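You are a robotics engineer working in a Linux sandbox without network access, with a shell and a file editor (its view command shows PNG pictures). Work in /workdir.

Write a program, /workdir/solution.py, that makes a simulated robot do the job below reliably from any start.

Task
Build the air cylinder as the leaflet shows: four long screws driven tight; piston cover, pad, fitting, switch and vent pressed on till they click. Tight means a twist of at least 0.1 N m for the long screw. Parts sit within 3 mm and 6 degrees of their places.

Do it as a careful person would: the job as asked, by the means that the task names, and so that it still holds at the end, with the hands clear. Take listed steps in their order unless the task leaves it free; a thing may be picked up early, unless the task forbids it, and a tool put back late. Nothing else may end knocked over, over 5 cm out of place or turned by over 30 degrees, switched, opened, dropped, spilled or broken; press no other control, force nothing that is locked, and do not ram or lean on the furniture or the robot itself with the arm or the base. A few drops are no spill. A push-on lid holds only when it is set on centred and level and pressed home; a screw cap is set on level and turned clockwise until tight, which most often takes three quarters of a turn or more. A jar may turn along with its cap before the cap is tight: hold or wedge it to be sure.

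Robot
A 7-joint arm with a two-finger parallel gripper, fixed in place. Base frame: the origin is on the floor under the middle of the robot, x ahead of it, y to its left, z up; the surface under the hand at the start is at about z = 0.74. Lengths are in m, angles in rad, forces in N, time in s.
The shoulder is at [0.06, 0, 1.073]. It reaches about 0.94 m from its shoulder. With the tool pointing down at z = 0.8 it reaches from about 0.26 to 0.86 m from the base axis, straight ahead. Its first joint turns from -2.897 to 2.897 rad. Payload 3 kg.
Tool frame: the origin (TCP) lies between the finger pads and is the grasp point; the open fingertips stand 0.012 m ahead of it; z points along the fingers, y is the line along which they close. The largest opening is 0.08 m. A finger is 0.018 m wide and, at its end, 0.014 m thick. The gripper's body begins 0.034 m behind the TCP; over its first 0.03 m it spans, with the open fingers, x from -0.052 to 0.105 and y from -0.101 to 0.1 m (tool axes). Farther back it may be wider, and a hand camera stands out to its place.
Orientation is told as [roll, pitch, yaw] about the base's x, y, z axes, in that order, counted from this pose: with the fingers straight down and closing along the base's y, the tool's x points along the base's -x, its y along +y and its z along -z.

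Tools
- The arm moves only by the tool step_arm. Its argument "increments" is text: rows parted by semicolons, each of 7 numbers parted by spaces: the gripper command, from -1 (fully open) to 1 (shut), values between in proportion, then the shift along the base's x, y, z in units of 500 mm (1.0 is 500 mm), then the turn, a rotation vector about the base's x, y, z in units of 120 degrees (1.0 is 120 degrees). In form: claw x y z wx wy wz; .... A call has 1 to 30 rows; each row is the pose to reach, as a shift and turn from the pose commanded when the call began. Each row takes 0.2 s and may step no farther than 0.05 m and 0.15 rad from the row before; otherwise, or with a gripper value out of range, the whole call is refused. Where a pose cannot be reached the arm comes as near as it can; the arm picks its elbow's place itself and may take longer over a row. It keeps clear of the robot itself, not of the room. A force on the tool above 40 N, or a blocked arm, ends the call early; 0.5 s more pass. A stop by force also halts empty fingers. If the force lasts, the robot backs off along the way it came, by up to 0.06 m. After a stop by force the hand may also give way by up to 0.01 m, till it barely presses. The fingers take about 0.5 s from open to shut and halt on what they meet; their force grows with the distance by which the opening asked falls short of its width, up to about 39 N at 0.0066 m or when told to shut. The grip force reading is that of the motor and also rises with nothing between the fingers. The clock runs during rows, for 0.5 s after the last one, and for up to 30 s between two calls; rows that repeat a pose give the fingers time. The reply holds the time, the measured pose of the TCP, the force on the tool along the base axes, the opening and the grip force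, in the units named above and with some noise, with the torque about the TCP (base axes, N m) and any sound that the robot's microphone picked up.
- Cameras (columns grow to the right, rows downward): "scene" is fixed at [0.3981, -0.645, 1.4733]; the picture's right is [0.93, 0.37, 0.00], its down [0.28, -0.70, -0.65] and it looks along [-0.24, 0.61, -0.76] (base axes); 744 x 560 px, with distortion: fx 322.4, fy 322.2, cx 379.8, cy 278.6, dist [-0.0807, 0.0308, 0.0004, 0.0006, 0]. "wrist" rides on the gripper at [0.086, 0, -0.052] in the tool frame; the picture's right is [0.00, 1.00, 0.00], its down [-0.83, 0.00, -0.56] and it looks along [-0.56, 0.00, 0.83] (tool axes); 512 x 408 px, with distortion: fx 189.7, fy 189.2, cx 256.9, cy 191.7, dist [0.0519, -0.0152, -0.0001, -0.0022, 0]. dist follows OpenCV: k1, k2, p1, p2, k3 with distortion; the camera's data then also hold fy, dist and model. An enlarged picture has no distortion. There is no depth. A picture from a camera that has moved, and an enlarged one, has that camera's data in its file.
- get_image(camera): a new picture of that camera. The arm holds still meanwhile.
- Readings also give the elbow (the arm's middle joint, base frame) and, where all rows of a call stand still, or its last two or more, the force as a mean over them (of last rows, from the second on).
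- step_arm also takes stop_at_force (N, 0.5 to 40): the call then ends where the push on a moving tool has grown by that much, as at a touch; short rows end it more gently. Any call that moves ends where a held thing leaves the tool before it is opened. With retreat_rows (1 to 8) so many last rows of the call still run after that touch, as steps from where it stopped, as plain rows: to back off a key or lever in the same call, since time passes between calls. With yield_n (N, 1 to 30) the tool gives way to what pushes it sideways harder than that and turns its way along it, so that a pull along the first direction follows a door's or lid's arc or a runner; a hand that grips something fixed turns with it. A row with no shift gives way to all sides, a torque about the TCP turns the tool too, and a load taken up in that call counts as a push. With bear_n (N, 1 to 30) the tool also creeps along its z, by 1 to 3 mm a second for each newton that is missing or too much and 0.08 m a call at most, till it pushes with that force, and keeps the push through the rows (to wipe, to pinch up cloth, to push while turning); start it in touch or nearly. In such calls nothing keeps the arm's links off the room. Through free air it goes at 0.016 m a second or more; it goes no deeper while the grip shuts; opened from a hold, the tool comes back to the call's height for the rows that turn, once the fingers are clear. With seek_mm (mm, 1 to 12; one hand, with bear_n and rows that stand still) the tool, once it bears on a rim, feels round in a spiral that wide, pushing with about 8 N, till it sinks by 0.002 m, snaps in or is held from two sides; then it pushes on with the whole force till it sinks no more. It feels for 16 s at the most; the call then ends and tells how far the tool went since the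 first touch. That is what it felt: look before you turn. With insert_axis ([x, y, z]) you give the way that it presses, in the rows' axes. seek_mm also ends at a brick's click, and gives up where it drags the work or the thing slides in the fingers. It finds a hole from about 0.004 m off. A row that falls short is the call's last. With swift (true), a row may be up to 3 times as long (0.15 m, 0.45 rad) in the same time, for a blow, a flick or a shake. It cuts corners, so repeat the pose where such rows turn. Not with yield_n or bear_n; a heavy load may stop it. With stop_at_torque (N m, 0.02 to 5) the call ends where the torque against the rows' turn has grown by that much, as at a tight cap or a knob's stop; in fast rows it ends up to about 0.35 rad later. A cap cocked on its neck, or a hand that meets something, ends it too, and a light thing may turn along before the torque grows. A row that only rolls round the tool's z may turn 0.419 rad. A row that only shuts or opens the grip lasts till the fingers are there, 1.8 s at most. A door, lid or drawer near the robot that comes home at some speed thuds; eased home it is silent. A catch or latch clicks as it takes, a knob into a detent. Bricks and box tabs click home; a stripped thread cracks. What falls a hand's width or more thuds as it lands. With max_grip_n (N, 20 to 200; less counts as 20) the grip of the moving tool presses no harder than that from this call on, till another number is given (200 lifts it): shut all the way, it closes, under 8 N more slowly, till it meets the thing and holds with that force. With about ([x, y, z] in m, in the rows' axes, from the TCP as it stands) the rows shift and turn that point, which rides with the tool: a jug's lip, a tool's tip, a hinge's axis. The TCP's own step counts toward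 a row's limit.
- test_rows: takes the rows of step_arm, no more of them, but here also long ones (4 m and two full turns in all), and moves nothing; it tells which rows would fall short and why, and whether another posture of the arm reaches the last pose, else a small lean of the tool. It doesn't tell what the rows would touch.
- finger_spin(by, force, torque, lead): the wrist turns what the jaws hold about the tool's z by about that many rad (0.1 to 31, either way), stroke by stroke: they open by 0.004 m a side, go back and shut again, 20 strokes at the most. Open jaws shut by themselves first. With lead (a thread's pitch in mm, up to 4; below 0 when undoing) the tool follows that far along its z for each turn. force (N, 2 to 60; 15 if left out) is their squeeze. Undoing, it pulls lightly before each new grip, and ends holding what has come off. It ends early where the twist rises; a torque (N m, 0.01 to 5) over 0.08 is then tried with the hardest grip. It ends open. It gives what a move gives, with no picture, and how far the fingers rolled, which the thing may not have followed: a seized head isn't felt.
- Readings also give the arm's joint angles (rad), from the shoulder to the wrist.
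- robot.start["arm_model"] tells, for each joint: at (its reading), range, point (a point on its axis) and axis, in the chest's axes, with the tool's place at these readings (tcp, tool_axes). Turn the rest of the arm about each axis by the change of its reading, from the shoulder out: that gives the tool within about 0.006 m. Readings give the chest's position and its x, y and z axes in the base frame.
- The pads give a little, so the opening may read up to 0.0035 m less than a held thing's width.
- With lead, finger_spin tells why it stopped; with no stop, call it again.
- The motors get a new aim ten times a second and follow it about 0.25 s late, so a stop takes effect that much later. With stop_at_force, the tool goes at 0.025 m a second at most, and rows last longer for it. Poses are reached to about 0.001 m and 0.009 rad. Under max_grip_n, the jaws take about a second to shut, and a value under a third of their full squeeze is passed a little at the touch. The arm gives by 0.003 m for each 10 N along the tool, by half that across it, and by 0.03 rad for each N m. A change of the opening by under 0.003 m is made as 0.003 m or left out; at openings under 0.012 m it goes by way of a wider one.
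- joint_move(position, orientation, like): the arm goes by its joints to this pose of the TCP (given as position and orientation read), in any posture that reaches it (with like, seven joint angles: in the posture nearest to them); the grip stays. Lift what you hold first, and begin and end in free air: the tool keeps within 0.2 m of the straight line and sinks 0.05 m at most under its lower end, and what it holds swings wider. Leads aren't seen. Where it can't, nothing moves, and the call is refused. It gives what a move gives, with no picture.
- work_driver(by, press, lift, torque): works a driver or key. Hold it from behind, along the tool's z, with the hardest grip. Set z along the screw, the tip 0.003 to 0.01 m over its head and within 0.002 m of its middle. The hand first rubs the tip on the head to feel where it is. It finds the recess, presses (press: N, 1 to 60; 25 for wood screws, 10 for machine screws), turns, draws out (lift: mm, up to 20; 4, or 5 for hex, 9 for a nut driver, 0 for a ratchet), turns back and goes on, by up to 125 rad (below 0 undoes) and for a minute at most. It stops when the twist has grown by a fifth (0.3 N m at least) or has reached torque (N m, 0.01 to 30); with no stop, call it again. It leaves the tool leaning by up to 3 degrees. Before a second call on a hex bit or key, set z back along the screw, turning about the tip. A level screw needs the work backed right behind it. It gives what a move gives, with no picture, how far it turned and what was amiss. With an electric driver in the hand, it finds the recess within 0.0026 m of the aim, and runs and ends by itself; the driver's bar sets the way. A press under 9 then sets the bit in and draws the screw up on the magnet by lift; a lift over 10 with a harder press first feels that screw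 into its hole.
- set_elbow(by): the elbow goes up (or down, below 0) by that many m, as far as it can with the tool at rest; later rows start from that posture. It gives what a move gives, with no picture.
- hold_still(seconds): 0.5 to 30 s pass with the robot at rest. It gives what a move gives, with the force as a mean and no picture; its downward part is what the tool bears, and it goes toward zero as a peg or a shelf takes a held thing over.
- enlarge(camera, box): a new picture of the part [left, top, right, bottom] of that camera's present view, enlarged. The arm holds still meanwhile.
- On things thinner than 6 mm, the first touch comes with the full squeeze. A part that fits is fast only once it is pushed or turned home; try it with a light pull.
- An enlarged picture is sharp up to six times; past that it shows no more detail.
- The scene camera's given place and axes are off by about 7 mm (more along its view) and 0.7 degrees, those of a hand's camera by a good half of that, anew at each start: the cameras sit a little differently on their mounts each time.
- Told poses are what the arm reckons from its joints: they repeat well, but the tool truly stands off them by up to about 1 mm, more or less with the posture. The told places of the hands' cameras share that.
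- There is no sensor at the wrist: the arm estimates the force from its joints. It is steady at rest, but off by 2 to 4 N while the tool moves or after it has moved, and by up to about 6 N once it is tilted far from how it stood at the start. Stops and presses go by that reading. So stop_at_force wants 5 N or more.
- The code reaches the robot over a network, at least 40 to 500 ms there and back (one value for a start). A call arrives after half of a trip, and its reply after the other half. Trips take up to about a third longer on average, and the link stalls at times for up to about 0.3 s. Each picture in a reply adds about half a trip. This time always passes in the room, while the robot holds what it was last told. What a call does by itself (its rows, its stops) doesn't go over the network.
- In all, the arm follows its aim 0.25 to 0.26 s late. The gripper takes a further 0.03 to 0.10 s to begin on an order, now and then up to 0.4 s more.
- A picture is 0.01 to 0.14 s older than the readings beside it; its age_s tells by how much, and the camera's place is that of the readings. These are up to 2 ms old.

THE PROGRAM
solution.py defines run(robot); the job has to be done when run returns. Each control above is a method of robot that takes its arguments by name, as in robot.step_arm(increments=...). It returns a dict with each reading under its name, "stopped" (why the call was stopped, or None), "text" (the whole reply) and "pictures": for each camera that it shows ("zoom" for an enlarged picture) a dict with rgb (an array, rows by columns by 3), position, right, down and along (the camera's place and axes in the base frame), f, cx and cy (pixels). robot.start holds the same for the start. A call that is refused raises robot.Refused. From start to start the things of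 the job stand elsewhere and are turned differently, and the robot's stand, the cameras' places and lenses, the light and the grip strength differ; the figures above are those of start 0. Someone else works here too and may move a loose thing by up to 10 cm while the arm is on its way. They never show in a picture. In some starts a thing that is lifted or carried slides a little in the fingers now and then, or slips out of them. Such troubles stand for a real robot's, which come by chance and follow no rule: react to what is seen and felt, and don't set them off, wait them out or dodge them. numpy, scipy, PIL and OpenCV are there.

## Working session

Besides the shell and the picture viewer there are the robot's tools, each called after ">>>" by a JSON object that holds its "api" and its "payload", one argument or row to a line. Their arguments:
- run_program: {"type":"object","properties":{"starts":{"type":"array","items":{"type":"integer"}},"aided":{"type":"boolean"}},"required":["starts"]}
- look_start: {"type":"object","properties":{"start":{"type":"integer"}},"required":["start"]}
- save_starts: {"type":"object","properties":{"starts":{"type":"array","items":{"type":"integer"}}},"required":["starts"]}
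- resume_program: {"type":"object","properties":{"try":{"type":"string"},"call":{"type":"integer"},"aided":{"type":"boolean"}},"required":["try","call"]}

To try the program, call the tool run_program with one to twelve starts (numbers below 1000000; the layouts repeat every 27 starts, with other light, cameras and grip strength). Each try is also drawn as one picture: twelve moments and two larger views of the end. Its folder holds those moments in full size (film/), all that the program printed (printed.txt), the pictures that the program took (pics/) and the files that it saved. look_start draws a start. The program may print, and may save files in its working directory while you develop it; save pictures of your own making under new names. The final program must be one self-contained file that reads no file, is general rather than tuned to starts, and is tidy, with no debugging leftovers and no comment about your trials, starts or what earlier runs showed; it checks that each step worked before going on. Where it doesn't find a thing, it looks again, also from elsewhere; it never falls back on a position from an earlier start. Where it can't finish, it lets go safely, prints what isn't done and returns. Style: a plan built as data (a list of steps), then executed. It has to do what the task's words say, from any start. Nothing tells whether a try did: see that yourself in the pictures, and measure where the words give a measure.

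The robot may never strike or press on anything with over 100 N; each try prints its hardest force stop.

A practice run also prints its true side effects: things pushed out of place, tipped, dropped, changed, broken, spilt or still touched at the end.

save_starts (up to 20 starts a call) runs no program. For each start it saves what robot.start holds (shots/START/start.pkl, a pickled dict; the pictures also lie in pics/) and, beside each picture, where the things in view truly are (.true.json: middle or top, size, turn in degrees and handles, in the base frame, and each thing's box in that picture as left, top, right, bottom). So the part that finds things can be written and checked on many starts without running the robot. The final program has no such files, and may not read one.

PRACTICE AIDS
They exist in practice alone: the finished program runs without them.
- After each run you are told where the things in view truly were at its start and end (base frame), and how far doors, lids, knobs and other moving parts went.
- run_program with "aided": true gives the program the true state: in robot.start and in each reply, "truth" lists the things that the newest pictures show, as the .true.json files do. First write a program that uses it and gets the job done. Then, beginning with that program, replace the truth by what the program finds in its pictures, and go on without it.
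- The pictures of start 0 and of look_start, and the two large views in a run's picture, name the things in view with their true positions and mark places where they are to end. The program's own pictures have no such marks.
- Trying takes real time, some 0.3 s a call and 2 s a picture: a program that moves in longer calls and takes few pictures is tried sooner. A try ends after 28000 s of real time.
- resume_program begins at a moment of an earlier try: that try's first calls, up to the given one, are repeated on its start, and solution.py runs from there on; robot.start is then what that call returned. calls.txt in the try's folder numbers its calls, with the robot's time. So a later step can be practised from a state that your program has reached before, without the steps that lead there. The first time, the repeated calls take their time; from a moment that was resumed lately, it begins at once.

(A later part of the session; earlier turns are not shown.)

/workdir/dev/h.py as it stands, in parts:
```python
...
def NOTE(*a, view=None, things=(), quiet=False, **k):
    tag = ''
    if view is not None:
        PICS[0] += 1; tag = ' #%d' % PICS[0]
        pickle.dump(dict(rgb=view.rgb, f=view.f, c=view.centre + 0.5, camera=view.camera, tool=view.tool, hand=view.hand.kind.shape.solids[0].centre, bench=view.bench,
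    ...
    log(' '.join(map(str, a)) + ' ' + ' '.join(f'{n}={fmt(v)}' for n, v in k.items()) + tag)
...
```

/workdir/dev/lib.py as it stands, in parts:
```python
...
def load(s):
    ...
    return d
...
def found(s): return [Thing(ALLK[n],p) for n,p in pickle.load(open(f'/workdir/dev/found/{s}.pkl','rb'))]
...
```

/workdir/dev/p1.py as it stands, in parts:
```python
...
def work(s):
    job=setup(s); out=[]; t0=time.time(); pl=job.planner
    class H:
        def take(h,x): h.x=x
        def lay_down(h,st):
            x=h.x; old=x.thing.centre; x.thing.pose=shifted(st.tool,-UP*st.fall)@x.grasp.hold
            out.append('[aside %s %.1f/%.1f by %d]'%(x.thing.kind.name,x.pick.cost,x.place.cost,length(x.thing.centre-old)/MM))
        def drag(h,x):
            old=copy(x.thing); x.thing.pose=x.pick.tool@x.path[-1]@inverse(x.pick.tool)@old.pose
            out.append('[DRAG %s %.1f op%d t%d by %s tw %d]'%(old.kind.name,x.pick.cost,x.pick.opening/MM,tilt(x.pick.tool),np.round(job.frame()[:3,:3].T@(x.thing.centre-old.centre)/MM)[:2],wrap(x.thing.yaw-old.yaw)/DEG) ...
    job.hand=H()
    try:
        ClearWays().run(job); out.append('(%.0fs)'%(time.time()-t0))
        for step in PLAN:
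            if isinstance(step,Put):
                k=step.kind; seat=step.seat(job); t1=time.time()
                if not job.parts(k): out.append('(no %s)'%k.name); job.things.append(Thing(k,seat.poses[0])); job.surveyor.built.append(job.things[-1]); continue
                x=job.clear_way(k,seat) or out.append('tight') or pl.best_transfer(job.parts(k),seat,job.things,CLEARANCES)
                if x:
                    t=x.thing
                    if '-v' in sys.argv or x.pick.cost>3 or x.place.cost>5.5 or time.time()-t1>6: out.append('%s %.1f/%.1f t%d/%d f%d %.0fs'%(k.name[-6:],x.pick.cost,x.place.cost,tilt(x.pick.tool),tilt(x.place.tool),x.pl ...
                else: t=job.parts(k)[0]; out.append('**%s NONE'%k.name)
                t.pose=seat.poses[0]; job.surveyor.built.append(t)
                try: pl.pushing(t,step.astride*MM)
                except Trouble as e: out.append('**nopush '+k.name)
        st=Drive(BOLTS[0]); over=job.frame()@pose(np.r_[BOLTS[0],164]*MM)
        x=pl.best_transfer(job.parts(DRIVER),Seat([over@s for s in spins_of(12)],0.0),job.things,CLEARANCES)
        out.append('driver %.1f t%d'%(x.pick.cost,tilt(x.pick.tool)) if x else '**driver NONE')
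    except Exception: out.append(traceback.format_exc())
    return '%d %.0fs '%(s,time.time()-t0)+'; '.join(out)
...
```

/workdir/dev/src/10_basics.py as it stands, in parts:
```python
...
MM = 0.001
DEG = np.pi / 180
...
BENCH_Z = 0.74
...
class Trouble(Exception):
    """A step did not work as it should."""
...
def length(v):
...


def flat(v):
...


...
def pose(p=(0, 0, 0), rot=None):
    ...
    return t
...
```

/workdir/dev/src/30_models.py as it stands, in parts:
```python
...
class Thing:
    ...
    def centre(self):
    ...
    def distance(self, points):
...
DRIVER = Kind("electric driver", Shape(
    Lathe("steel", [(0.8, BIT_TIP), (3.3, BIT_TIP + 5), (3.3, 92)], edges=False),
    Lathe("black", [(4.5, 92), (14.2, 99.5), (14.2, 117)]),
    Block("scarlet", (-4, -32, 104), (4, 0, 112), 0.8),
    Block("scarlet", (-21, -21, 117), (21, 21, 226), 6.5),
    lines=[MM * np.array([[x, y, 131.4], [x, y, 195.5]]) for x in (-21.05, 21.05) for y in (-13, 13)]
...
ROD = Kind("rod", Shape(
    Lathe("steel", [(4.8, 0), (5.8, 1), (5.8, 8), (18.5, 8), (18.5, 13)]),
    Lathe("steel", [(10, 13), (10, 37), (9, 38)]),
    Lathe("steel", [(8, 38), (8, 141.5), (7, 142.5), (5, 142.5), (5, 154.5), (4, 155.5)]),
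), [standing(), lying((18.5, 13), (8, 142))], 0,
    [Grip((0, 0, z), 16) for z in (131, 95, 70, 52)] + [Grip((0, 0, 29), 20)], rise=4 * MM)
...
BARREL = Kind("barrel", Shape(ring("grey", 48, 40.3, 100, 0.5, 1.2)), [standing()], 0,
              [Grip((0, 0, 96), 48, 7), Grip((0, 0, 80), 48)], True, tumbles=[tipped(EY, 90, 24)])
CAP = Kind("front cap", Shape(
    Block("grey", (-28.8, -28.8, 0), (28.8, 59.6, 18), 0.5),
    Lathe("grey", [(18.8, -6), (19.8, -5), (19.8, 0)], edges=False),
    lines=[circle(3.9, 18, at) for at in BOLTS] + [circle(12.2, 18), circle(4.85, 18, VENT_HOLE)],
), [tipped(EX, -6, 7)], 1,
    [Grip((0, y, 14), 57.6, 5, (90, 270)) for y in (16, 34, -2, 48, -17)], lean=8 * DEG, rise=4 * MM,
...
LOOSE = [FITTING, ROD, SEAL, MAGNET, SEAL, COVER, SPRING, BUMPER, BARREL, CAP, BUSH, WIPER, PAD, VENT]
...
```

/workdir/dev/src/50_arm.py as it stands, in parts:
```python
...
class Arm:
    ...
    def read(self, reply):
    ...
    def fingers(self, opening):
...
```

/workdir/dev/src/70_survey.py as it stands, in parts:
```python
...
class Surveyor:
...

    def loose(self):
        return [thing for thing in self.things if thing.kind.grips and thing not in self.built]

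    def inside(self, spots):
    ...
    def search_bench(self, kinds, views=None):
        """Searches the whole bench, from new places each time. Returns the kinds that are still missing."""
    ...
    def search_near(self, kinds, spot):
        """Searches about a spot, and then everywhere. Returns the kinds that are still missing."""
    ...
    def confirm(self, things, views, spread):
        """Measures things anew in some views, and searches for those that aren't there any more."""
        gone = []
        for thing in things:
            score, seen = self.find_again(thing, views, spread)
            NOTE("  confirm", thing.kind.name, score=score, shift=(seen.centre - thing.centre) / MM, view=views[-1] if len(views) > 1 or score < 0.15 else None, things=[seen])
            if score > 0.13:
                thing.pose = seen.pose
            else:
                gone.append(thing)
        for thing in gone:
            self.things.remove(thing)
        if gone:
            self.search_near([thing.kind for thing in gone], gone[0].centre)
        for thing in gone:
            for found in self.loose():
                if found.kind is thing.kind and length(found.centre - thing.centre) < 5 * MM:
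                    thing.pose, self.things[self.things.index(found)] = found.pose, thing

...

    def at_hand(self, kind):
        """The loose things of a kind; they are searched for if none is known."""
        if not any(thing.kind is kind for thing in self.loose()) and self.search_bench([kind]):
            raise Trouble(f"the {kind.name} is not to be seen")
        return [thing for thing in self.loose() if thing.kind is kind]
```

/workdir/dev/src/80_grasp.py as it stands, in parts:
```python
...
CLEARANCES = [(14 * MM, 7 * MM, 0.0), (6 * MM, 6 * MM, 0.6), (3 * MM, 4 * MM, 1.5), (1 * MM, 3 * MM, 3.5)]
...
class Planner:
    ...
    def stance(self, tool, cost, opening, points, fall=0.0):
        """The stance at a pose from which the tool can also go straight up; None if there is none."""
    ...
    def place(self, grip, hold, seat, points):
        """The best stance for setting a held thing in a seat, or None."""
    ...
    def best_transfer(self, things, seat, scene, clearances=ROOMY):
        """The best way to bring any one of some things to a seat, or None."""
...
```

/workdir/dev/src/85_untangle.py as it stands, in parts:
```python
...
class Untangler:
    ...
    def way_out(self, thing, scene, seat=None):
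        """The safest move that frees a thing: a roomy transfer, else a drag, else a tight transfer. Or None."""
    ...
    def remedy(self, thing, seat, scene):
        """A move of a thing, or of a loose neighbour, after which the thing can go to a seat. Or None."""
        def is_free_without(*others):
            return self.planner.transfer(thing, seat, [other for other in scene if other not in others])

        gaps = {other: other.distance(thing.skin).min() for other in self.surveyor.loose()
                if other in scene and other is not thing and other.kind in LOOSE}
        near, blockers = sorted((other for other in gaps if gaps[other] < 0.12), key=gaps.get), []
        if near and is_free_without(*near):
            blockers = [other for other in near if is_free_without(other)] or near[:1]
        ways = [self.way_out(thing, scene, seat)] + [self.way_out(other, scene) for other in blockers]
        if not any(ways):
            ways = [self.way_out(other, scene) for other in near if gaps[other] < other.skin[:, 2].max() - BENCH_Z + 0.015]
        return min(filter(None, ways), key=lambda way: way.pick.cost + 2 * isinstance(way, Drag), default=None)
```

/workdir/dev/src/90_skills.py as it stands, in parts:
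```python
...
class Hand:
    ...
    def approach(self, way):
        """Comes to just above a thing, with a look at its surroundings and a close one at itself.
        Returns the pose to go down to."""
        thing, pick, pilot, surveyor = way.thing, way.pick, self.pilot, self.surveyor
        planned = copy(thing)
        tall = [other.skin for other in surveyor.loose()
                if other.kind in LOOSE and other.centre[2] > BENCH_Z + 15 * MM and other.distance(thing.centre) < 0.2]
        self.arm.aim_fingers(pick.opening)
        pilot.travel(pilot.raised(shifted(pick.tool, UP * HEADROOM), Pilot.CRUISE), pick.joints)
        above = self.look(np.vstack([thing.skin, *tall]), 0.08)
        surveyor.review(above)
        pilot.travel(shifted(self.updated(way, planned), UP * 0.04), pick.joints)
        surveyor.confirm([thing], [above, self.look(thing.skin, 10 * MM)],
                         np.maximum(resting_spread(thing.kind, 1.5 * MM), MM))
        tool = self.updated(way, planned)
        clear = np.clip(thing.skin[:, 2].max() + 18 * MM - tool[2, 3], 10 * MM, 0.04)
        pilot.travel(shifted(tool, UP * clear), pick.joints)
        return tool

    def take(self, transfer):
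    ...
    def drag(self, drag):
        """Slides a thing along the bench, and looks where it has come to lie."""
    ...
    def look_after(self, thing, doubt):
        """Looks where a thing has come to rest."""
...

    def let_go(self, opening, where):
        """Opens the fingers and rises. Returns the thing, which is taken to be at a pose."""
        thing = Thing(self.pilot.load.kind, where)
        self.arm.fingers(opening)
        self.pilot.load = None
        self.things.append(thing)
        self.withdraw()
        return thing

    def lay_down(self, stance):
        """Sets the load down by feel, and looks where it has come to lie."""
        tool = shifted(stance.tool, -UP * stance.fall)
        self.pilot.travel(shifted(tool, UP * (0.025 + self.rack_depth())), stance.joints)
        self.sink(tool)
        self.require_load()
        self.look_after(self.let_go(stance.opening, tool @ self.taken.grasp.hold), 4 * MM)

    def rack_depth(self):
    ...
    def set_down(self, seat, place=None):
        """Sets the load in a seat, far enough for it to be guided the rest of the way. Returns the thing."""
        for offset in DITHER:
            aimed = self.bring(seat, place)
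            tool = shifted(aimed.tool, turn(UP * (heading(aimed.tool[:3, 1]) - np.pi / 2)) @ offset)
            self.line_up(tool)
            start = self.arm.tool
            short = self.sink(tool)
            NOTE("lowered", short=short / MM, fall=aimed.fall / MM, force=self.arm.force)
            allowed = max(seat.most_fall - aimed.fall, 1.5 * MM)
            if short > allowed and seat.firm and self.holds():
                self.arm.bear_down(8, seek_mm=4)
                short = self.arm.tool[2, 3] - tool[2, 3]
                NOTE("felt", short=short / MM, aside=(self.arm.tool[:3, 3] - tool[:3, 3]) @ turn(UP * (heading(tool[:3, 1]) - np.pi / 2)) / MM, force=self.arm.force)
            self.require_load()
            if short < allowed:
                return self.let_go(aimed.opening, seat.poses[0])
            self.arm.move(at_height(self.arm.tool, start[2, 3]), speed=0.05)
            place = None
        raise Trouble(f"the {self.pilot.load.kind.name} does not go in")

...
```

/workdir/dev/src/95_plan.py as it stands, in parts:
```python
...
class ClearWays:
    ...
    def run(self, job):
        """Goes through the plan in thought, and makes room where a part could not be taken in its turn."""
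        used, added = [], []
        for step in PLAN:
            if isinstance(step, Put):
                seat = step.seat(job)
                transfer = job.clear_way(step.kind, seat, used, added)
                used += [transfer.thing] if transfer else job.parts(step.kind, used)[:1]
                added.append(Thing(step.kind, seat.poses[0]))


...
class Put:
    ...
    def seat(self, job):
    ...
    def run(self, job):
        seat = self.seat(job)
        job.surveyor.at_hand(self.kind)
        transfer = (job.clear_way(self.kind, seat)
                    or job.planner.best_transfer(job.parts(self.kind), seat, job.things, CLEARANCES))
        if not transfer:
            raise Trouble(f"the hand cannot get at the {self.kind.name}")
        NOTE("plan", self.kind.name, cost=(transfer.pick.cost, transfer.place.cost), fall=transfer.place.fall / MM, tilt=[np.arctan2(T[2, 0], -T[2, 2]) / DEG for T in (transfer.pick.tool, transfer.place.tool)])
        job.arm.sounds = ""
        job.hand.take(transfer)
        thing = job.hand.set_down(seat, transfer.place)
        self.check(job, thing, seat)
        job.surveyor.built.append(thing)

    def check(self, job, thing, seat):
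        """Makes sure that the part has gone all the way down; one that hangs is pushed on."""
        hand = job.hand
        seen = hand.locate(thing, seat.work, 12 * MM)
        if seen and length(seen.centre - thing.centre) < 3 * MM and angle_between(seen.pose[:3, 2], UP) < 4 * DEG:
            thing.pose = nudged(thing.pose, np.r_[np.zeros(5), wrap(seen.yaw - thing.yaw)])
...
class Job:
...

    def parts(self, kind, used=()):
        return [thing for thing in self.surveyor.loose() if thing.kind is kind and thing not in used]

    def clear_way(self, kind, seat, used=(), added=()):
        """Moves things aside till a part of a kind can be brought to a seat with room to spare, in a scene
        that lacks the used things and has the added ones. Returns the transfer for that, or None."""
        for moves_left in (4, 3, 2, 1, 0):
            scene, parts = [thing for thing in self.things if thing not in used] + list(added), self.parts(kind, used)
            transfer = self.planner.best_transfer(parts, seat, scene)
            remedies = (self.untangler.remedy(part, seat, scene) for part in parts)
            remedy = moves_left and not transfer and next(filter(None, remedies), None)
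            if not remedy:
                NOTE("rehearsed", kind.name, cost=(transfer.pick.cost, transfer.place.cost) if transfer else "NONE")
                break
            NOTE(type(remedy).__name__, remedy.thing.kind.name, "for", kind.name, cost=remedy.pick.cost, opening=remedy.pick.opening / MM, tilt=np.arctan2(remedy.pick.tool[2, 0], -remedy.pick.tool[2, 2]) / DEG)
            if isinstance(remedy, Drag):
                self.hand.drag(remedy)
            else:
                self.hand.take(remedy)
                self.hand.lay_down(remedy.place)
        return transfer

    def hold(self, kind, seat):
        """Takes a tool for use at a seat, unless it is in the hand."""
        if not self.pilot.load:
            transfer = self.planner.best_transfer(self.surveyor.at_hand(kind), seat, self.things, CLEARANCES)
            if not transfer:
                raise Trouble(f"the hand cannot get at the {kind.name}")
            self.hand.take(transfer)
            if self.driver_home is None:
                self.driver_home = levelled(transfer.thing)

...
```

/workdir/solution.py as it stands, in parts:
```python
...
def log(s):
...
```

```bash
cd /workdir && python3 - <<'EOF'
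import re
p='dev/src/95_plan.py'; s=open(p).read()
s=s.replace("""                used += [transfer.thing] if transfer else job.parts(step.kind, used)[:1]
""","""                used += [transfer.thing] if transfer else job.parts(step.kind, seat, used)[:1]
""")
s=s.replace("""        job.surveyor.at_hand(self.kind)
        transfer = (job.clear_way(self.kind, seat)
                    or job.planner.best_transfer(job.parts(self.kind), seat, job.things, CLEARANCES))
""","""        job.find(self.kind)
        transfer = (job.clear_way(self.kind, seat)
                    or job.planner.best_transfer(job.parts(self.kind, seat), seat, job.things, CLEARANCES))
""")
s=s.replace("""        thing = job.hand.set_down(seat, transfer.place)
        self.check(job, thing, seat)
        job.surveyor.built.append(thing)
""","""        try:
            thing = job.hand.set_down(seat, transfer.place)
        except Lost:
            if length(flat(job.arm.tool[:3, 3] - seat.poses[0][:3, 3])) > 0.05:
                raise
            thing = job.hand.let_go(transfer.place.opening, Thing(self.kind, seat.poses[0]))
        self.check(job, thing, seat)
        job.surveyor.built.append(thing)
""")
s=s.replace("""    def parts(self, kind, used=()):
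        return [thing for thing in self.surveyor.loose() if thing.kind is kind and thing not in used]
""","""    def parts(self, kind, seat, used=()):
        \"\"\"The parts to choose from for a seat: one that is stuck there, or else all of the kind.\"\"\"
        parts = [thing for thing in self.surveyor.loose(kind) if thing not in used]
        return [thing for thing in parts if length(flat(thing.centre - seat.poses[0][:3, 3])) < 15 * MM] or parts

    def shift(self, way):
        \"\"\"Moves a thing out of the way.\"\"\"
        NOTE(type(way).__name__, way.thing.kind.name, cost=way.pick.cost, opening=way.pick.opening / MM, tilt=np.arctan2(way.pick.tool[2, 0], -way.pick.tool[2, 2]) / DEG)
        if isinstance(way, Drag):
            self.hand.drag(way)
        else:
            self.hand.take(way)
            self.hand.lay_down(way.place)

    def find(self, kind):
        \"\"\"Makes sure that a loose thing of a kind is known. If none is to be seen, looks under the big parts.\"\"\"
        if not self.surveyor.loose(kind) and self.surveyor.search_bench([kind]):
            for cover in self.surveyor.loose(CAP, BARREL, ROD):
                spot, way = cover.centre, self.untangler.way_out(cover, self.things)
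                if way:
                    self.shift(way)
                    if not self.surveyor.search_near([kind], spot):
                        return
            raise Trouble(f"the {kind.name} is not to be seen")
""")
s=s.replace("""            scene, parts = [thing for thing in self.things if thing not in used] + list(added), self.parts(kind, used)
""","""            scene = [thing for thing in self.things if thing not in used] + list(added)
            parts = self.parts(kind, seat, used)
""")
s=s.replace("""            NOTE(type(remedy).__name__, remedy.thing.kind.name, "for", kind.name, cost=remedy.pick.cost, opening=remedy.pick.opening / MM, tilt=np.arctan2(remedy.pick.tool[2, 0], -remedy.pick.tool[2, 2]) / DEG)
            if isinstance(remedy, Drag):
                self.hand.drag(remedy)
            else:
                self.hand.take(remedy)
                self.hand.lay_down(remedy.place)
""","""            NOTE("making room for", kind.name)
            self.shift(remedy)
""")
s=s.replace("""            transfer = self.planner.best_transfer(self.surveyor.at_hand(kind), seat, self.things, CLEARANCES)
""","""            self.find(kind)
            transfer = self.planner.best_transfer(self.surveyor.loose(kind), seat, self.things, CLEARANCES)
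""")
open(p,'w').write(s)
p='dev/src/70_survey.py'; s=open(p).read()
s=s.replace("""    def loose(self):
        return [thing for thing in self.things if thing.kind.grips and thing not in self.built]
""","""    def loose(self, *kinds):
        \"\"\"The things that can be taken: those of some kinds, or else all.\"\"\"
        return [thing for thing in self.things
                if (thing.kind in kinds if kinds else thing.kind.grips) and thing not in self.built]
""")
s=s[:s.index("\n    def at_hand")]
s=s.replace("""            for found in self.loose():
                if found.kind is thing.kind and length(found.centre - thing.centre) < 5 * MM:""","""            for found in self.loose(thing.kind):
                if length(found.centre - thing.centre) < 5 * MM:""")
open(p,'w').write(s)
p='dev/src/90_skills.py'; s=open(p).read()
s=s.replace('''    def let_go(self, opening, where):
        """Opens the fingers and rises. Returns the thing, which is taken to be at a pose."""
        thing = Thing(self.pilot.load.kind, where)
        self.arm.fingers(opening)''','''    def let_go(self, opening, thing):
        """Opens the fingers and rises. Returns the thing, which is taken to be at its pose."""
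        self.arm.fingers(opening)''')
s=s.replace("""        self.look_after(self.let_go(stance.opening, tool @ self.taken.grasp.hold), 4 * MM)
""","""        laid = Thing(self.pilot.load.kind, tool @ self.taken.grasp.hold)
        self.look_after(self.let_go(stance.opening, laid), 4 * MM)
""")
s=s.replace("return self.let_go(aimed.opening, seat.poses[0])","return self.let_go(aimed.opening, Thing(self.pilot.load.kind, seat.poses[0]))")
s=s.replace("""        tall = [other.skin for other in surveyor.loose()
                if other.kind in LOOSE and other.centre[2] > BENCH_Z + 15 * MM and other.distance(thing.centre) < 0.2]""","""        tall = [other.skin for other in surveyor.loose(*LOOSE)
                if other.centre[2] > BENCH_Z + 15 * MM and other.distance(thing.centre) < 0.2]""")
open(p,'w').write(s)
p='dev/src/85_untangle.py'; s=open(p).read()
s=s.replace("""        gaps = {other: other.distance(thing.skin).min() for other in self.surveyor.loose()
                if other in scene and other is not thing and other.kind in LOOSE}""","""        gaps = {other: other.distance(thing.skin).min() for other in self.surveyor.loose(*LOOSE)
                if other in scene and other is not thing}""")
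open(p,'w').write(s)
p='dev/p1.py'; s=open(p).read()
s=s.replace("job.parts(k)","job.parts(k,seat)").replace("job.parts(DRIVER)","job.surveyor.loose(DRIVER)")
open(p,'w').write(s)
EOF
export OMP_NUM_THREADS=1 OPENBLAS_NUM_THREADS=1; grep -n "at_hand" dev/src/*.py; timeout 500 python3 dev/p1.py 1 4 2>&1 | cut -c1-600; dev/mk.sh '{}'
```

```text
1 31s (15s); driver 0.3 t-10
4 40s [aside barrel 0.0/0.0 by 636]; [aside seal 2.0/0.1 by 440]; [DRAG wiper 6.4 op80 t25 by [-97.  26.] tw 0]; (20s); driver 0.0 t0
{}
```

>>> {"api": "run_program", "payload": {
  "starts": [31,59,63,69,97,125]
}}

```text
start 31: the program ran to its end; ended at 3765 s after 2501 calls; force stops 1, the hardest at 40 N; side effects: none; picture: runs/032_start31/film.png
truly, at the start (base frame, m): piston rod middle [0.426, 0.562, 0.818], turned 165.0 degrees; piston seal middle [0.6, 0.322, 0.744], turned 70.0 degrees; magnet ring middle [0.231, 0.431, 0.744], turned -41.0 degrees; piston seal middle [0.327, 0.818, 0.744], turned 50.0 degrees; return spring middle [0.067, 0.602, 0.76], turned -47.0 degrees; bumper ring middle [0.35, 0.72, 0.744], turned 15.0 degrees; barrel gasket middle [0.338, 0.429, 0.758], turned -22.0 degrees; cylinder barrel middle [0.642, 0.386, 0.79], turned 56.0 degrees; front cap middle [0.485, 0.201, 0.753], turned 88.0 degrees; rod bush middle [0.672, -0.024, 0.751], turned 115.0 degrees; wiper ring middle [0.719, 0.301, 0.744], turned 67.0 degrees; piston cover middle [0.362, 0.628, 0.744], turned 48.0 degrees; stopper pad middle [0.577, 0.051, 0.751], turned -125.0 degrees; air fitting middle [0.521, 0.456, 0.748], turned 3.0 degrees; vent filter middle [0.188, 0.537, 0.748], turned 11.0 degrees; piston switch middle [0.301, 0.524, 0.775], turned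 -53.0 degrees
truly, at the end (base frame, m): piston rod middle [0.447, 0.212, 0.818], turned 156.0 degrees; piston seal middle [0.754, -0.091, 0.744], turned 160.0 degrees; magnet ring middle [0.231, 0.431, 0.744], turned -41.0 degrees; piston seal middle [0.327, 0.818, 0.744], turned 50.0 degrees; return spring middle [0.067, 0.602, 0.76], turned -47.0 degrees; bumper ring middle [0.35, 0.72, 0.744], turned 15.0 degrees; barrel gasket middle [0.47, 0.357, 0.776], turned -34.0 degrees; cylinder barrel middle [0.449, 0.509, 0.79], turned 119.0 degrees; front cap middle [0.577, 0.412, 0.752], turned 45.0 degrees; rod bush middle [0.672, -0.024, 0.751], turned 115.0 degrees; wiper ring middle [0.68, 0.367, 0.744], turned 68.0 degrees; piston cover middle [0.362, 0.628, 0.744], turned 48.0 degrees; air fitting middle [0.504, 0.319, 0.781], turned 117.0 degrees; vent filter middle [0.188, 0.537, 0.748], turned 11.0 degrees; piston switch middle [0.301, 0.524, 0.775], turned -53.0 degrees; long screw middle [0.629, 0.141, 0.815], turned -45.0 degrees
While trying to put the fitting in its place: the fitting has gone astray.
While trying to put the fitting in its place: the fitting is not to be seen.
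While trying to put the fitting in its place: the fitting is not to be seen.
While trying to put the fitting in its place: the fitting is not to be seen.
While trying to put the fitting in its place: the fitting is not to be seen.
While trying to put the fitting in its place: the fitting is not to be seen.
EXC Traceback (most recent call last):
  File "solution.py", line 2457, in run
    job.do(step)
    ~~~~~~^^^^^^
  File "solution.py", line 2373, in do
    raise Trouble(f"could not {step}")
<run_path>.Trouble: could not put the fitting in its place

real 7251 s {'joint_move': [1096.0, 3955.0], 'enlarge': [1121.0, 1405.0], 'step_arm': [284.0, 749.0]} cpu 1059

start 59: the program ran to its end; ended at 815 s after 550 calls; force stops 2, the hardest at 40 N; side effects: none; picture: runs/032_start59/film.png
truly, at the start (base frame, m): piston rod middle [0.357, 0.463, 0.753], turned -104.0 degrees; piston seal middle [0.299, 0.421, 0.744], turned -166.0 degrees; magnet ring middle [0.462, 0.361, 0.744], turned 5.0 degrees; piston seal middle [0.242, 0.495, 0.744], turned -114.0 degrees; return spring middle [0.218, 0.6, 0.76], turned 139.0 degrees; bumper ring middle [0.431, 0.09, 0.744], turned 55.0 degrees; barrel gasket middle [0.392, 0.297, 0.758], turned -9.0 degrees; cylinder barrel middle [0.672, 0.265, 0.79], turned 19.0 degrees; front cap middle [0.627, 0.107, 0.758], turned -123.0 degrees; rod bush middle [0.471, 0.133, 0.751], turned -117.0 degrees; wiper ring middle [0.686, 0.161, 0.744], turned 109.0 degrees; piston cover middle [0.205, 0.351, 0.744], turned -132.0 degrees; stopper pad middle [0.935, -0.126, 0.751], turned 80.0 degrees; air fitting middle [0.335, 0.6, 0.748], turned -26.0 degrees; vent filter middle [0.191, 0.436, 0.748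], turned 109.0 degrees; piston switch middle [0.502, 0.438, 0.775], turned -44.0 degrees
truly, at the end (base frame, m): piston rod middle [0.541, 0.216, 0.852], turned -26.0 degrees; cylinder barrel middle [0.541, 0.215, 0.828], turned 22.0 degrees; front cap middle [0.552, 0.226, 0.884], turned -45.0 degrees; rod bush middle [0.541, 0.216, 0.89], turned -88.0 degrees; wiper ring middle [0.541, 0.216, 0.905], turned 141.0 degrees; stopper pad middle [0.541, 0.216, 0.93], turned 133.0 degrees; air fitting middle [0.578, 0.179, 0.781], turned -120.0 degrees; vent filter middle [0.573, 0.248, 0.906], turned 16.0 degrees; piston switch middle [0.506, 0.251, 0.787], turned -44.0 degrees; long screw middle [0.541, 0.245, 0.833], turned -21.0 degrees; long screw middle [0.511, 0.216, 0.833], turned -66.0 degrees; long screw middle [0.541, 0.186, 0.833], turned -12.0 degrees; long screw middle [0.571, 0.216, 0.833], turned -55.0 degrees; leaflet middle [0.676, 0.479, 0.873], turned -46.0 degrees; gasket rest middle [0.392, 0.297, 0.748], turned -9.0 degrees; cap rest middle [0.605, 0.045, 0.746], turned -46.0 degrees
While trying to put the spring in its place: the spring has gone astray.
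real 1314 s {'joint_move': [70.0, 199.0], 'enlarge': [142.0, 171.0], 'step_arm': [338.0, 766.0]} cpu 123

start 63: the program ran to its end; ended at 750 s after 501 calls; force stops 0; side effects: none; picture: runs/032_start63/film.png
truly, at the start (base frame, m): piston rod middle [0.298, 0.433, 0.818], turned 166.0 degrees; piston seal middle [0.398, 0.182, 0.744], turned 67.0 degrees; magnet ring middle [0.119, 0.405, 0.744], turned 49.0 degrees; piston seal middle [0.187, 0.375, 0.744], turned 19.0 degrees; return spring middle [0.101, 0.476, 0.76], turned -69.0 degrees; bumper ring middle [0.479, 0.423, 0.744], turned 97.0 degrees; barrel gasket middle [0.299, 0.318, 0.758], turned -43.0 degrees; cylinder barrel middle [0.542, 0.383, 0.79], turned -153.0 degrees; front cap middle [0.437, 0.176, 0.753], turned 57.0 degrees; rod bush middle [0.653, 0.255, 0.751], turned -155.0 degrees; wiper ring middle [0.808, -0.132, 0.744], turned -72.0 degrees; piston cover middle [0.086, 0.551, 0.744], turned 71.0 degrees; stopper pad middle [0.618, -0.026, 0.751], turned -132.0 degrees; air fitting middle [0.174, 0.518, 0.748], turned 14.0 degrees; vent filter middle [0.203, 0.642, 0.748], turned 133.0 degrees; piston switch middle [0.38, 0.492, 0.775], turned -38.0 degrees
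truly, at the end (base frame, m): piston rod middle [0.47, 0.286, 0.852], turned 135.0 degrees; barrel gasket middle [0.47, 0.286, 0.776], turned -67.0 degrees; cylinder barrel middle [0.47, 0.286, 0.828], turned -146.0 degrees; front cap middle [0.481, 0.297, 0.884], turned -45.0 degrees; rod bush middle [0.471, 0.286, 0.89], turned -118.0 degrees; wiper ring middle [0.471, 0.286, 0.905], turned -14.0 degrees; stopper pad middle [0.47, 0.286, 0.93], turned -144.0 degrees; air fitting middle [0.507, 0.25, 0.781], turned -91.0 degrees; vent filter middle [0.503, 0.319, 0.906], turned 1.0 degrees; piston switch middle [0.435, 0.322, 0.787], turned -46.0 degrees; long screw middle [0.47, 0.257, 0.833], turned -44.0 degrees; long screw middle [0.441, 0.286, 0.833], turned -86.0 degrees; long screw middle [0.47, 0.316, 0.833], turned -37.0 degrees; long screw middle [0.5, 0.286, 0.833], turned -67.0 degrees; leaflet middle [0.653, 0.534, 0.873], turned -49.0 degrees; cap rest middle [0.534, 0.117, 0.746], turned -45.0 degrees
While trying to put the front cap in its place: things about the front cap are not where they were.
real 1169 s {'joint_move': [67.0, 193.0], 'enlarge': [129.0, 153.0], 'step_arm': [305.0, 661.0]} cpu 111

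start 69: the program ran to its end; ended at 503 s after 354 calls; force stops 0; side effects: none; picture: runs/032_start69/film.png
truly, at the start (base frame, m): piston rod middle [0.632, 0.378, 0.818], turned 98.0 degrees; piston seal middle [0.366, 0.365, 0.744], turned 53.0 degrees; magnet ring middle [0.426, 0.193, 0.744], turned -87.0 degrees; piston seal middle [0.324, 0.301, 0.744], turned -124.0 degrees; return spring middle [0.465, 0.545, 0.76], turned 47.0 degrees; bumper ring middle [0.275, 0.446, 0.744], turned 176.0 degrees; barrel gasket middle [0.462, 0.286, 0.758], turned -57.0 degrees; cylinder barrel middle [0.722, 0.281, 0.79], turned 104.0 degrees; front cap middle [0.489, 0.145, 0.752], turned 36.0 degrees; rod bush middle [0.742, -0.001, 0.751], turned -130.0 degrees; wiper ring middle [0.62, 0.084, 0.744], turned -104.0 degrees; piston cover middle [0.54, 0.504, 0.744], turned 106.0 degrees; stopper pad middle [0.738, -0.109, 0.751], turned -102.0 degrees; air fitting middle [0.336, 0.425, 0.748], turned 54.0 degrees; vent filter middle [0.567, 0.38, 0.748], turned -96.0 degrees; piston switch middle [0.506, 0.4, 0.775], turned -45.0 degrees
truly, at the end (base frame, m): piston rod middle [0.612, 0.215, 0.852], turned 79.0 degrees; barrel gasket middle [0.612, 0.216, 0.776], turned -77.0 degrees; cylinder barrel middle [0.612, 0.216, 0.828], turned 93.0 degrees; front cap middle [0.623, 0.226, 0.884], turned -45.0 degrees; rod bush middle [0.742, -0.001, 0.751], turned -130.0 degrees; wiper ring middle [0.62, 0.084, 0.744], turned -104.0 degrees; stopper pad middle [0.738, -0.109, 0.751], turned -102.0 degrees; vent filter middle [0.567, 0.38, 0.748], turned -96.0 degrees; piston switch middle [0.576, 0.251, 0.787], turned -45.0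 degrees; long screw middle [0.582, 0.216, 0.839], turned 12.0 degrees; long screw middle [0.612, 0.245, 0.839], turned 43.0 degrees; long screw middle [0.612, 0.186, 0.839], turned 45.0 degrees; long screw middle [0.916, -0.09, 0.815], turned -20.0 degrees
While trying to put the long screw in its place: the long screw has gone astray.
While trying to put the long screw in its place: the hand cannot get at the long screw.
While trying to put the long screw in its place: the hand cannot get at the long screw.
While trying to put the long screw in its place: the hand cannot get at the long screw.
While trying to put the long screw in its place: the hand cannot get at the long screw.
While trying to put the long screw in its place: the hand cannot get at the long screw.
EXC Traceback (most recent call last):
  File "solution.py", line 2457, in run
    job.do(step)
    ~~~~~~^^^^^^
  File "solution.py", line 2373, in do
    raise Trouble(f"could not {step}")
<run_path>.Trouble: could not put the long screw in its place

real 764 s {'joint_move': [62.0, 165.0], 'enlarge': [105.0, 132.0], 'step_arm': [187.0, 324.0]} cpu 96

start 97: the program ran to its end; ended at 372 s after 192 calls; force stops 0; side effects: none; picture: runs/032_start97/film.png
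truly, at the start (base frame, m): piston rod middle [0.183, 0.658, 0.818], turned 30.0 degrees; piston seal middle [0.516, 0.493, 0.744], turned 154.0 degrees; magnet ring middle [0.424, 0.226, 0.744], turned -76.0 degrees; piston seal middle [0.271, 0.77, 0.744], turned 102.0 degrees; return spring middle [0.402, 0.592, 0.76], turned -93.0 degrees; bumper ring middle [0.405, 0.333, 0.744], turned -142.0 degrees; barrel gasket middle [0.371, 0.398, 0.758], turned -39.0 degrees; cylinder barrel middle [0.679, 0.257, 0.79], turned 116.0 degrees; front cap middle [0.632, 0.405, 0.752], turned 16.0 degrees; rod bush middle [0.615, 0.105, 0.751], turned -152.0 degrees; wiper ring middle [0.519, 0.242, 0.744], turned -180.0 degrees; piston cover middle [0.491, 0.569, 0.744], turned 141.0 degrees; stopper pad middle [0.788, -0.037, 0.751], turned 34.0 degrees; air fitting middle [0.147, 0.494, 0.748], turned 85.0 degrees; vent filter middle [0.452, 0.284, 0.748], turned 98.0 degrees; piston switch middle [0.345, 0.498, 0.775], turned -54.0 degrees
truly, at the end (base frame, m): piston rod middle [0.183, 0.658, 0.818], turned 30.0 degrees; piston seal middle [0.516, 0.493, 0.744], turned 154.0 degrees; magnet ring middle [0.424, 0.226, 0.744], turned -76.0 degrees; piston seal middle [0.271, 0.77, 0.744], turned 102.0 degrees; return spring middle [0.402, 0.592, 0.76], turned -93.0 degrees; bumper ring middle [0.405, 0.333, 0.744], turned -142.0 degrees; barrel gasket middle [0.541, 0.357, 0.776], turned -75.0 degrees; cylinder barrel middle [0.679, 0.257, 0.79], turned 116.0 degrees; front cap middle [0.323, 0.669, 0.752], turned 45.0 degrees; rod bush middle [0.615, 0.105, 0.751], turned -152.0 degrees; wiper ring middle [0.519, 0.242, 0.744], turned -180.0 degrees; piston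 cover middle [0.491, 0.569, 0.744], turned 141.0 degrees; stopper pad middle [0.788, -0.037, 0.751], turned 34.0 degrees; air fitting middle [0.575, 0.307, 0.782], turned -108.0 degrees; vent filter middle [0.461, 0.523, 0.748], turned 135.0 degrees; piston switch middle [0.345, 0.498, 0.775], turned -54.0 degrees
While trying to put the fitting in its place: the fitting has gone astray.
While trying to put the fitting in its place: the hand cannot get at the fitting.
While trying to put the fitting in its place: the hand cannot get at the fitting.
While trying to put the fitting in its place: the hand cannot get at the fitting.
While trying to put the fitting in its place: the hand cannot get at the fitting.
While trying to put the fitting in its place: the hand cannot get at the fitting.
EXC Traceback (most recent call last):
  File "solution.py", line 2457, in run
    job.do(step)
    ~~~~~~^^^^^^
  File "solution.py", line 2373, in do
    raise Trouble(f"could not {step}")
<run_path>.Trouble: could not put the fitting in its place

real 561 s {'joint_move': [62.0, 151.0], 'enlarge': [68.0, 94.0], 'step_arm': [62.0, 140.0]} cpu 120

start 125: the program ran to its end; ended at 995 s after 559 calls; force stops 0; side effects: none; picture: runs/032_start125/film.png
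truly, at the start (base frame, m): piston rod middle [0.523, 0.578, 0.818], turned 152.0 degrees; piston seal middle [0.666, 0.405, 0.744], turned 73.0 degrees; magnet ring middle [0.395, 0.456, 0.744], turned -155.0 degrees; piston seal middle [0.251, 0.687, 0.744], turned -116.0 degrees; return spring middle [0.512, 0.657, 0.76], turned 63.0 degrees; bumper ring middle [0.342, 0.522, 0.744], turned -110.0 degrees; barrel gasket middle [0.348, 0.382, 0.758], turned -34.0 degrees; cylinder barrel middle [0.593, 0.49, 0.79], turned 53.0 degrees; front cap middle [0.681, 0.231, 0.752], turned 48.0 degrees; rod bush middle [0.504, 0.258, 0.751], turned -39.0 degrees; wiper ring middle [0.721, 0.29, 0.744], turned -172.0 degrees; piston cover middle [0.422, 0.335, 0.744], turned -18.0 degrees; stopper pad middle [0.855, -0.07, 0.751], turned -69.0 degrees; air fitting middle [0.274, 0.448, 0.748], turned 17.0 degrees; vent filter middle [0.672, 0.324, 0.748], turned -43.0 degrees; piston switch middle [0.467, 0.525, 0.775], turned -44.0 degrees
truly, at the end (base frame, m): cylinder barrel middle [0.576, 0.321, 0.828], turned 46.0 degrees; front cap middle [0.587, 0.332, 0.884], turned -45.0 degrees; rod bush middle [0.576, 0.322, 0.89], turned -37.0 degrees; wiper ring middle [0.577, 0.321, 0.905], turned -90.0 degrees; stopper pad middle [0.577, 0.321, 0.93], turned 112.0 degrees; air fitting middle [0.613, 0.285, 0.781], turned -105.0 degrees; vent filter middle [0.609, 0.354, 0.906], turned 47.0 degrees; piston switch middle [0.541, 0.357, 0.787], turned -45.0 degrees; long screw middle [0.576, 0.292, 0.833], turned -24.0 degrees; long screw middle [0.606, 0.322, 0.833], turned -76.0 degrees; long screw middle [0.576, 0.351, 0.833], turned -35.0 degrees; long screw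 middle [0.547, 0.322, 0.833], turned -113.0 degrees; electric cross screwdriver middle [0.817, 0.19, 0.899], turned -38.0 degrees; way bar (green end pushed in: it drives in; red: o middle [0.813, 0.185, 0.849], slid to 0.005 (shut -0.005, open 0.005); leaflet middle [0.774, 0.555, 0.873], turned -52.0 degrees; cap rest middle [0.64, 0.152, 0.746], turned -45.0 degrees
truly, parts that move: way bar (green end pushed in: it drives in; red: o slides from -5 (shut) to 5 (open) mm: 5 at the start, 5 to 5 on the way, 5 at the end
While trying to put the seal in its place: the seal has gone astray.
While trying to put the spring in its place: the spring has gone astray.
While trying to put the spring in its place: the spring has gone astray.
While trying to put the spring in its place: things about the spring are not where they were.
real 1494 s {'joint_move': [79.0, 239.0], 'enlarge': [148.0, 208.0], 'step_arm': [332.0, 877.0]} cpu 125
```

```bash
cd /workdir; cat > dev/lg.sh <<'EOF'
#!/bin/sh
grep -v '  confirm\|  found\| aim \|pressing\|rehearsed\|step_arm: stopped=stopped in row .*changed\|draw out\|STATE\| grip ' /workdir/runs/$1/log.txt | cut -c1-${2:-150}
EOF
chmod +x dev/lg.sh; grep -v '  found\|rehearsed' runs/032_start31/log.txt | cut -c1-170 | sed -n 1,90p
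```

```text
  60.1 found: fixture, switch rack, switch, leaflet, leaflet, screw rack, long screw, long screw, long screw, long screw, cap holder, driver rack, electric driver, hand d
  60.1 == STATE 1 call 24 real 136: move aside the parts that would be hard to get at
  60.1 making room for seal 
  60.1 Transfer barrel cost=0.00 opening=62.00 tilt=0.00
  70.8   confirm seal score=0.53 shift=[-0.39 -0.26 -0.01]
  70.8   confirm wiper score=0.38 shift=[-0.43 0.33 -0.00]
  70.8   confirm barrel score=0.40 shift=[-0.54 -0.14 -0.10]
  72.4   confirm barrel score=0.41 shift=[0.19 0.03 -0.41] #1
  76.8 grip barrel short=0.16 opening=47.20 width=48.00
  88.8   confirm barrel score=0.33 shift=[0.83 0.33 -0.45]
  88.8 making room for seal 
  88.8 Transfer seal cost=1.96 opening=47.30 tilt=-15.00
  95.0   confirm seal score=0.55 shift=[0.16 0.23 -0.01]
  97.1   confirm seal score=0.51 shift=[-0.11 -0.11 -0.33] #2
 101.5 grip seal short=0.60 opening=37.80 width=39.30
 115.2   confirm seal score=0.60 shift=[-0.66 -0.57 -0.16]
 115.2 making room for wiper 
 115.2 Drag wiper cost=4.36 opening=80.00 tilt=25.00
 129.9   confirm wiper score=0.43 shift=[-0.00 0.10 0.01]
 133.6   confirm wiper score=0.36 shift=[-0.02 -0.19 0.04] #3
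 137.1    step_arm: stopped=stopped in row 4: the force on the tool changed by as much a F=[0.40 -0.90 2.70] 
 140.7    step_arm: stopped=stopped in row 15: the force on the tool passed its limit at F=[-0.20 -0.70 1.40] stops so far=1, the hardest at 40 N
 140.7 dragged wiper height=0.30 push=9.90 force=[-0.20 -0.70 1.40] went=[-38.30 69.20 -2.00]
 142.1    step_arm: stopped=None F=[-0.10 -1.70 0.40] stops so far=1, the hardest at 40 N
 142.1   confirm wiper score=0.39 shift=[-1.34 -2.45 -0.10]
 142.1 == STATE 2 call 66 real 258: put the gasket in its place
 142.1 plan gasket cost=[0.91 0.76] fall=5.00 tilt=[-0.00 0.01]
 150.2    step_arm: stopped=None F=[0.50 -1.60 0.30] stops so far=1, the hardest at 40 N
 153.8    joint_move: stopped=None F=[0.60 -0.20 1.00] stops so far=1, the hardest at 40 N
 153.8   confirm switch score=0.51 shift=[0.11 0.13 0.00]
 153.8   confirm gasket score=0.65 shift=[0.06 -0.26 -0.00]
 153.8   confirm magnet score=0.49 shift=[0.38 0.16 0.00]
 153.8   confirm piston cover score=0.42 shift=[-0.00 -0.03 -0.00]
 153.8   confirm vent score=0.36 shift=[0.11 -0.03 -0.00]
 153.8   confirm wiper score=0.37 shift=[-0.09 -0.13 -0.00]
 153.8   nearby fitting here=0.27 there=0.27 shift=[0.74 -0.24 -0.12]
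 153.8   confirm fitting score=0.27 shift=[0.06 -0.17 -0.00]
 153.8   confirm rod score=0.37 shift=[0.72 0.11 0.01]
 156.4    step_arm: stopped=None F=[1.50 -0.30 0.80] stops so far=1, the hardest at 40 N
 156.4   confirm gasket score=0.55 shift=[0.16 0.53 -1.28] #4
 157.9    step_arm: stopped=None F=[1.50 -0.90 1.40] stops so far=1, the hardest at 40 N
 159.1    step_arm: stopped=None F=[1.00 -1.30 1.50] stops so far=1, the hardest at 40 N
 160.7    step_arm: stopped=None F=[0.90 -1.30 1.70] stops so far=1, the hardest at 40 N
 160.7 grip gasket short=0.46 opening=48.00 width=50.00
 162.7    step_arm: stopped=None F=[0.50 -1.50 -0.10] stops so far=1, the hardest at 40 N
 164.1    joint_move: stopped=None F=[0.40 0.50 2.00] stops so far=1, the hardest at 40 N
 165.5    step_arm: stopped=None F=[0.40 -2.20 1.30] stops so far=1, the hardest at 40 N
 165.5 aim rank=0.00 support=[0.42 0.36 0.35] moved=[-0.11 -0.39 0.11] turned=0.62 shift=[0.05 0.05 -0.33] #5
 167.1    step_arm: stopped=None F=[1.50 -0.60 1.20] stops so far=1, the hardest at 40 N
 167.1 aim rank=0.00 support=[0.42 0.42 0.42] moved=[-0.05 -0.38 0.06] turned=0.64 shift=[0.13 -0.25 0.18] #6
 168.2    step_arm: stopped=None F=[-0.30 -0.50 0.40] stops so far=1, the hardest at 40 N
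 169.5    step_arm: stopped=None F=[-0.30 -0.50 1.60] stops so far=1, the hardest at 40 N
 169.5 lowered short=-0.71 fall=5.00 force=[-0.30 -0.50 1.60]
 170.8    step_arm: stopped=None F=[-1.00 -1.10 1.20] stops so far=1, the hardest at 40 N
 172.2    step_arm: stopped=None F=[1.00 -0.10 0.10] stops so far=1, the hardest at 40 N
 172.2 locate gasket score=0.77 off=[0.04 0.12 -0.68] lean=0.06 yaw=0.00 shift=[-0.22 -0.15 -0.07] #7
 172.2 == STATE 3 call 85 real 296: put the fitting in its place
 172.2 plan fitting cost=[2.30 1.91] fall=6.07 tilt=[-20.61 69.99]
 175.9    step_arm: stopped=None F=[0.50 -0.40 1.40] stops so far=1, the hardest at 40 N
 180.1    joint_move: stopped=None F=[-0.10 -1.70 1.40] stops so far=1, the hardest at 40 N
 180.1   confirm switch score=0.43 shift=[-0.20 -0.04 0.01]
 180.1   confirm seal score=0.41 shift=[-0.40 -0.22 0.00]
 180.1   confirm bumper score=0.42 shift=[-0.64 -0.19 0.01]
 180.1   confirm magnet score=0.42 shift=[-0.47 -0.05 0.02]
 180.1   confirm piston cover score=0.39 shift=[-0.45 -0.22 0.01]
 180.1   confirm vent score=0.32 shift=[0.01 0.06 -0.00]
 180.1   nearby spring here=0.25 there=0.19 shift=[-83.03 25.26 -0.32]
 180.1   confirm spring score=0.25 shift=[-0.08 -0.09 0.00]
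 180.1   confirm fitting score=0.33 shift=[-0.22 0.01 -0.00]
 180.1   confirm rod score=0.47 shift=[-1.21 0.08 0.02]
 180.1   confirm barrel score=0.33 shift=[0.19 -0.30 -0.04]
 182.6    step_arm: stopped=None F=[0.90 -0.80 -0.80] stops so far=1, the hardest at 40 N
 182.6   nearby fitting here=0.25 there=0.25 shift=[1.23 0.24 0.76]
 182.6   confirm fitting score=0.25 shift=[0.12 0.04 0.22] #8
 184.7    step_arm: stopped=None F=[1.10 -0.10 0.80] stops so far=1, the hardest at 40 N
 186.2    step_arm: stopped=None F=[-0.40 -0.90 -1.20] stops so far=1, the hardest at 40 N
 187.2    step_arm: stopped=None F=[-0.10 -1.10 3.00] stops so far=1, the hardest at 40 N
 187.2 grip fitting short=0.79 opening=15.20 width=15.00
 189.4    step_arm: stopped=None F=[0.10 -1.90 0.70] stops so far=1, the hardest at 40 N
 197.7    joint_move: stopped=None F=[1.80 -1.10 2.40] stops so far=1, the hardest at 40 N
 199.3    step_arm: stopped=None F=[2.80 -1.50 2.50] stops so far=1, the hardest at 40 N
 199.3 aim rank=2.00 support=[0.43 0.43 0.59] moved=[6.10 -0.05 5.28] turned=18.32 shift=[-0.05 0.23 -0.45] #9
 201.2    step_arm: stopped=None F=[1.60 -0.30 3.30] stops so far=1, the hardest at 40 N
 203.7    joint_move: stopped=None F=[1.70 -3.10 2.00] stops so far=1, the hardest at 40 N
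 206.2    joint_move: stopped=None F=[1.10 -1.00 1.10] stops so far=1, the hardest at 40 N
 207.8    step_arm: stopped=None F=[-1.10 -2.10 1.30] stops so far=1, the hardest at 40 N
 207.8 aim rank=0.00 support=[0.56 0.58 0.52] moved=[0.07 -0.02 0.09] turned=0.28 shift=[-0.09 0.04 -0.20] #10
 209.4    step_arm: stopped=None F=[-0.90 -2.10 1.60] stops so far=1, the hardest at 40 N
 209.4 aim rank=0.00 support=[0.56 0.59 0.50] moved=[0.05 -0.04 0.08] turned=0.25 shift=[-0.06 0.28 0.21] #11
 211.2    step_arm: stopped=stopped in row 3: the force on the tool changed by as much a F=[-1.40 -1.70 1.40] stops so far=1, the hardest at 40 N
```

```bash
cd /workdir && grep -v '  found\|rehearsed' runs/032_start97/log.txt | cut -c1-170 | tail -50
```

```text
 151.1 grip gasket short=-0.46 opening=48.30 width=50.00
 156.3 aim rank=0.00 support=[0.45 0.38 0.45] moved=[-1.02 -0.07 -0.72] turned=0.30 shift=[-0.32 -0.10 0.27] #4
 158.2 aim rank=0.00 support=[0.45 0.41 0.42] moved=[-1.08 -0.06 -0.69] turned=0.30 shift=[-0.24 -0.20 0.44] #5
 161.1 lowered short=-0.14 fall=5.00 force=[0.00 0.00 1.10]
 163.8 locate gasket score=0.66 off=[0.06 -0.00 -0.52] lean=0.15 yaw=0.00 shift=[-0.25 -0.11 0.56] #6
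 163.8 == STATE 3 call 72 real 283: put the fitting in its place
 163.8 making room for fitting 
 163.8 Transfer front cap cost=1.36 opening=69.60 tilt=-5.00
 185.5   confirm switch score=0.56 shift=[0.91 -0.40 0.00]
 185.5   confirm seal score=0.54 shift=[0.57 0.41 0.01]
 185.5   confirm fitting score=0.30 shift=[0.57 0.28 -0.01]
 185.5   confirm spring score=0.50 shift=[1.39 -0.17 0.01]
 185.5   confirm rod score=0.43 shift=[-0.03 1.14 0.03]
 185.5   confirm front cap score=0.51 shift=[1.02 0.09 -0.02]
 188.0   confirm front cap score=0.53 shift=[0.10 0.40 -0.40] #7
 192.9 grip front cap short=-0.11 opening=57.80 width=57.60
 205.2   confirm front cap score=0.53 shift=[0.74 -0.29 1.59]
 205.2 plan fitting cost=[2.00 2.50] fall=2.33 tilt=[-20.89 70.01]
 212.3   confirm switch score=0.45 shift=[-0.23 0.49 -0.01]
 212.3   confirm bumper score=0.46 shift=[0.33 0.37 -0.00]
 212.3   confirm wiper score=0.40 shift=[0.17 0.08 0.00]
 212.3   confirm bush score=0.42 shift=[0.36 0.37 -0.00]
 212.3   confirm pad score=0.30 shift=[0.04 0.06 -0.00]
 212.3   confirm magnet score=0.37 shift=[0.30 0.00 0.01]
 212.3   confirm fitting score=0.36 shift=[0.05 0.33 -0.00]
 214.6   nearby fitting here=0.22 there=0.19 shift=[1.41 0.35 0.10]
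 214.6   confirm fitting score=0.22 shift=[0.20 0.43 0.18] #8
 219.7 grip fitting short=-0.10 opening=13.60 width=15.00
 232.6 aim rank=2.00 support=[0.37 0.35 0.51] moved=[-0.37 0.16 3.13] turned=11.37 shift=[-0.34 -0.75 -0.10] #9
 243.5 aim rank=0.00 support=[0.45 0.47 0.52] moved=[0.43 -0.09 0.62] turned=0.51 shift=[-0.45 0.44 0.03] #10
 245.4 aim rank=2.00 support=[0.44 0.49 0.54] moved=[-2.02 -0.09 2.12] turned=0.91 shift=[-0.10 0.30 0.36] #11
 248.3    step_arm: stopped=stopped in row 3: the force on the tool changed by as much a F=[-1.20 -2.10 0.40] 
 249.7    step_arm: stopped=stopped in row 3: the force on the tool changed by as much a F=[-1.70 -2.70 1.70] 
 249.7 lowered short=7.18 fall=0.14 force=[-1.70 -2.70 1.70]
 252.4 locate fitting score=0.15 off=[0.00 0.00 0.00] lean=0.01 yaw=0.00 shift=[-0.49 0.61 -0.12] #12
 261.0 touch fitting height=-8.71 force=[-1.50 -1.30 0.40]
 262.5 TROUBLE the fitting has gone astray 
 371.3 TROUBLE the hand cannot get at the fitting 
 371.3 TROUBLE the hand cannot get at the fitting 
 371.3 TROUBLE the hand cannot get at the fitting 
 371.3 TROUBLE the hand cannot get at the fitting 
 371.3 TROUBLE the hand cannot get at the fitting 
 371.3 Traceback (most recent call last):
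  File "solution.py", line 2457, in run
    job.do(step)
    ~~~~~~^^^^^^
  File "solution.py", line 2373, in do
    raise Trouble(f"could not {step}")
<run_path>.Trouble: could not put the fitting in its place
```

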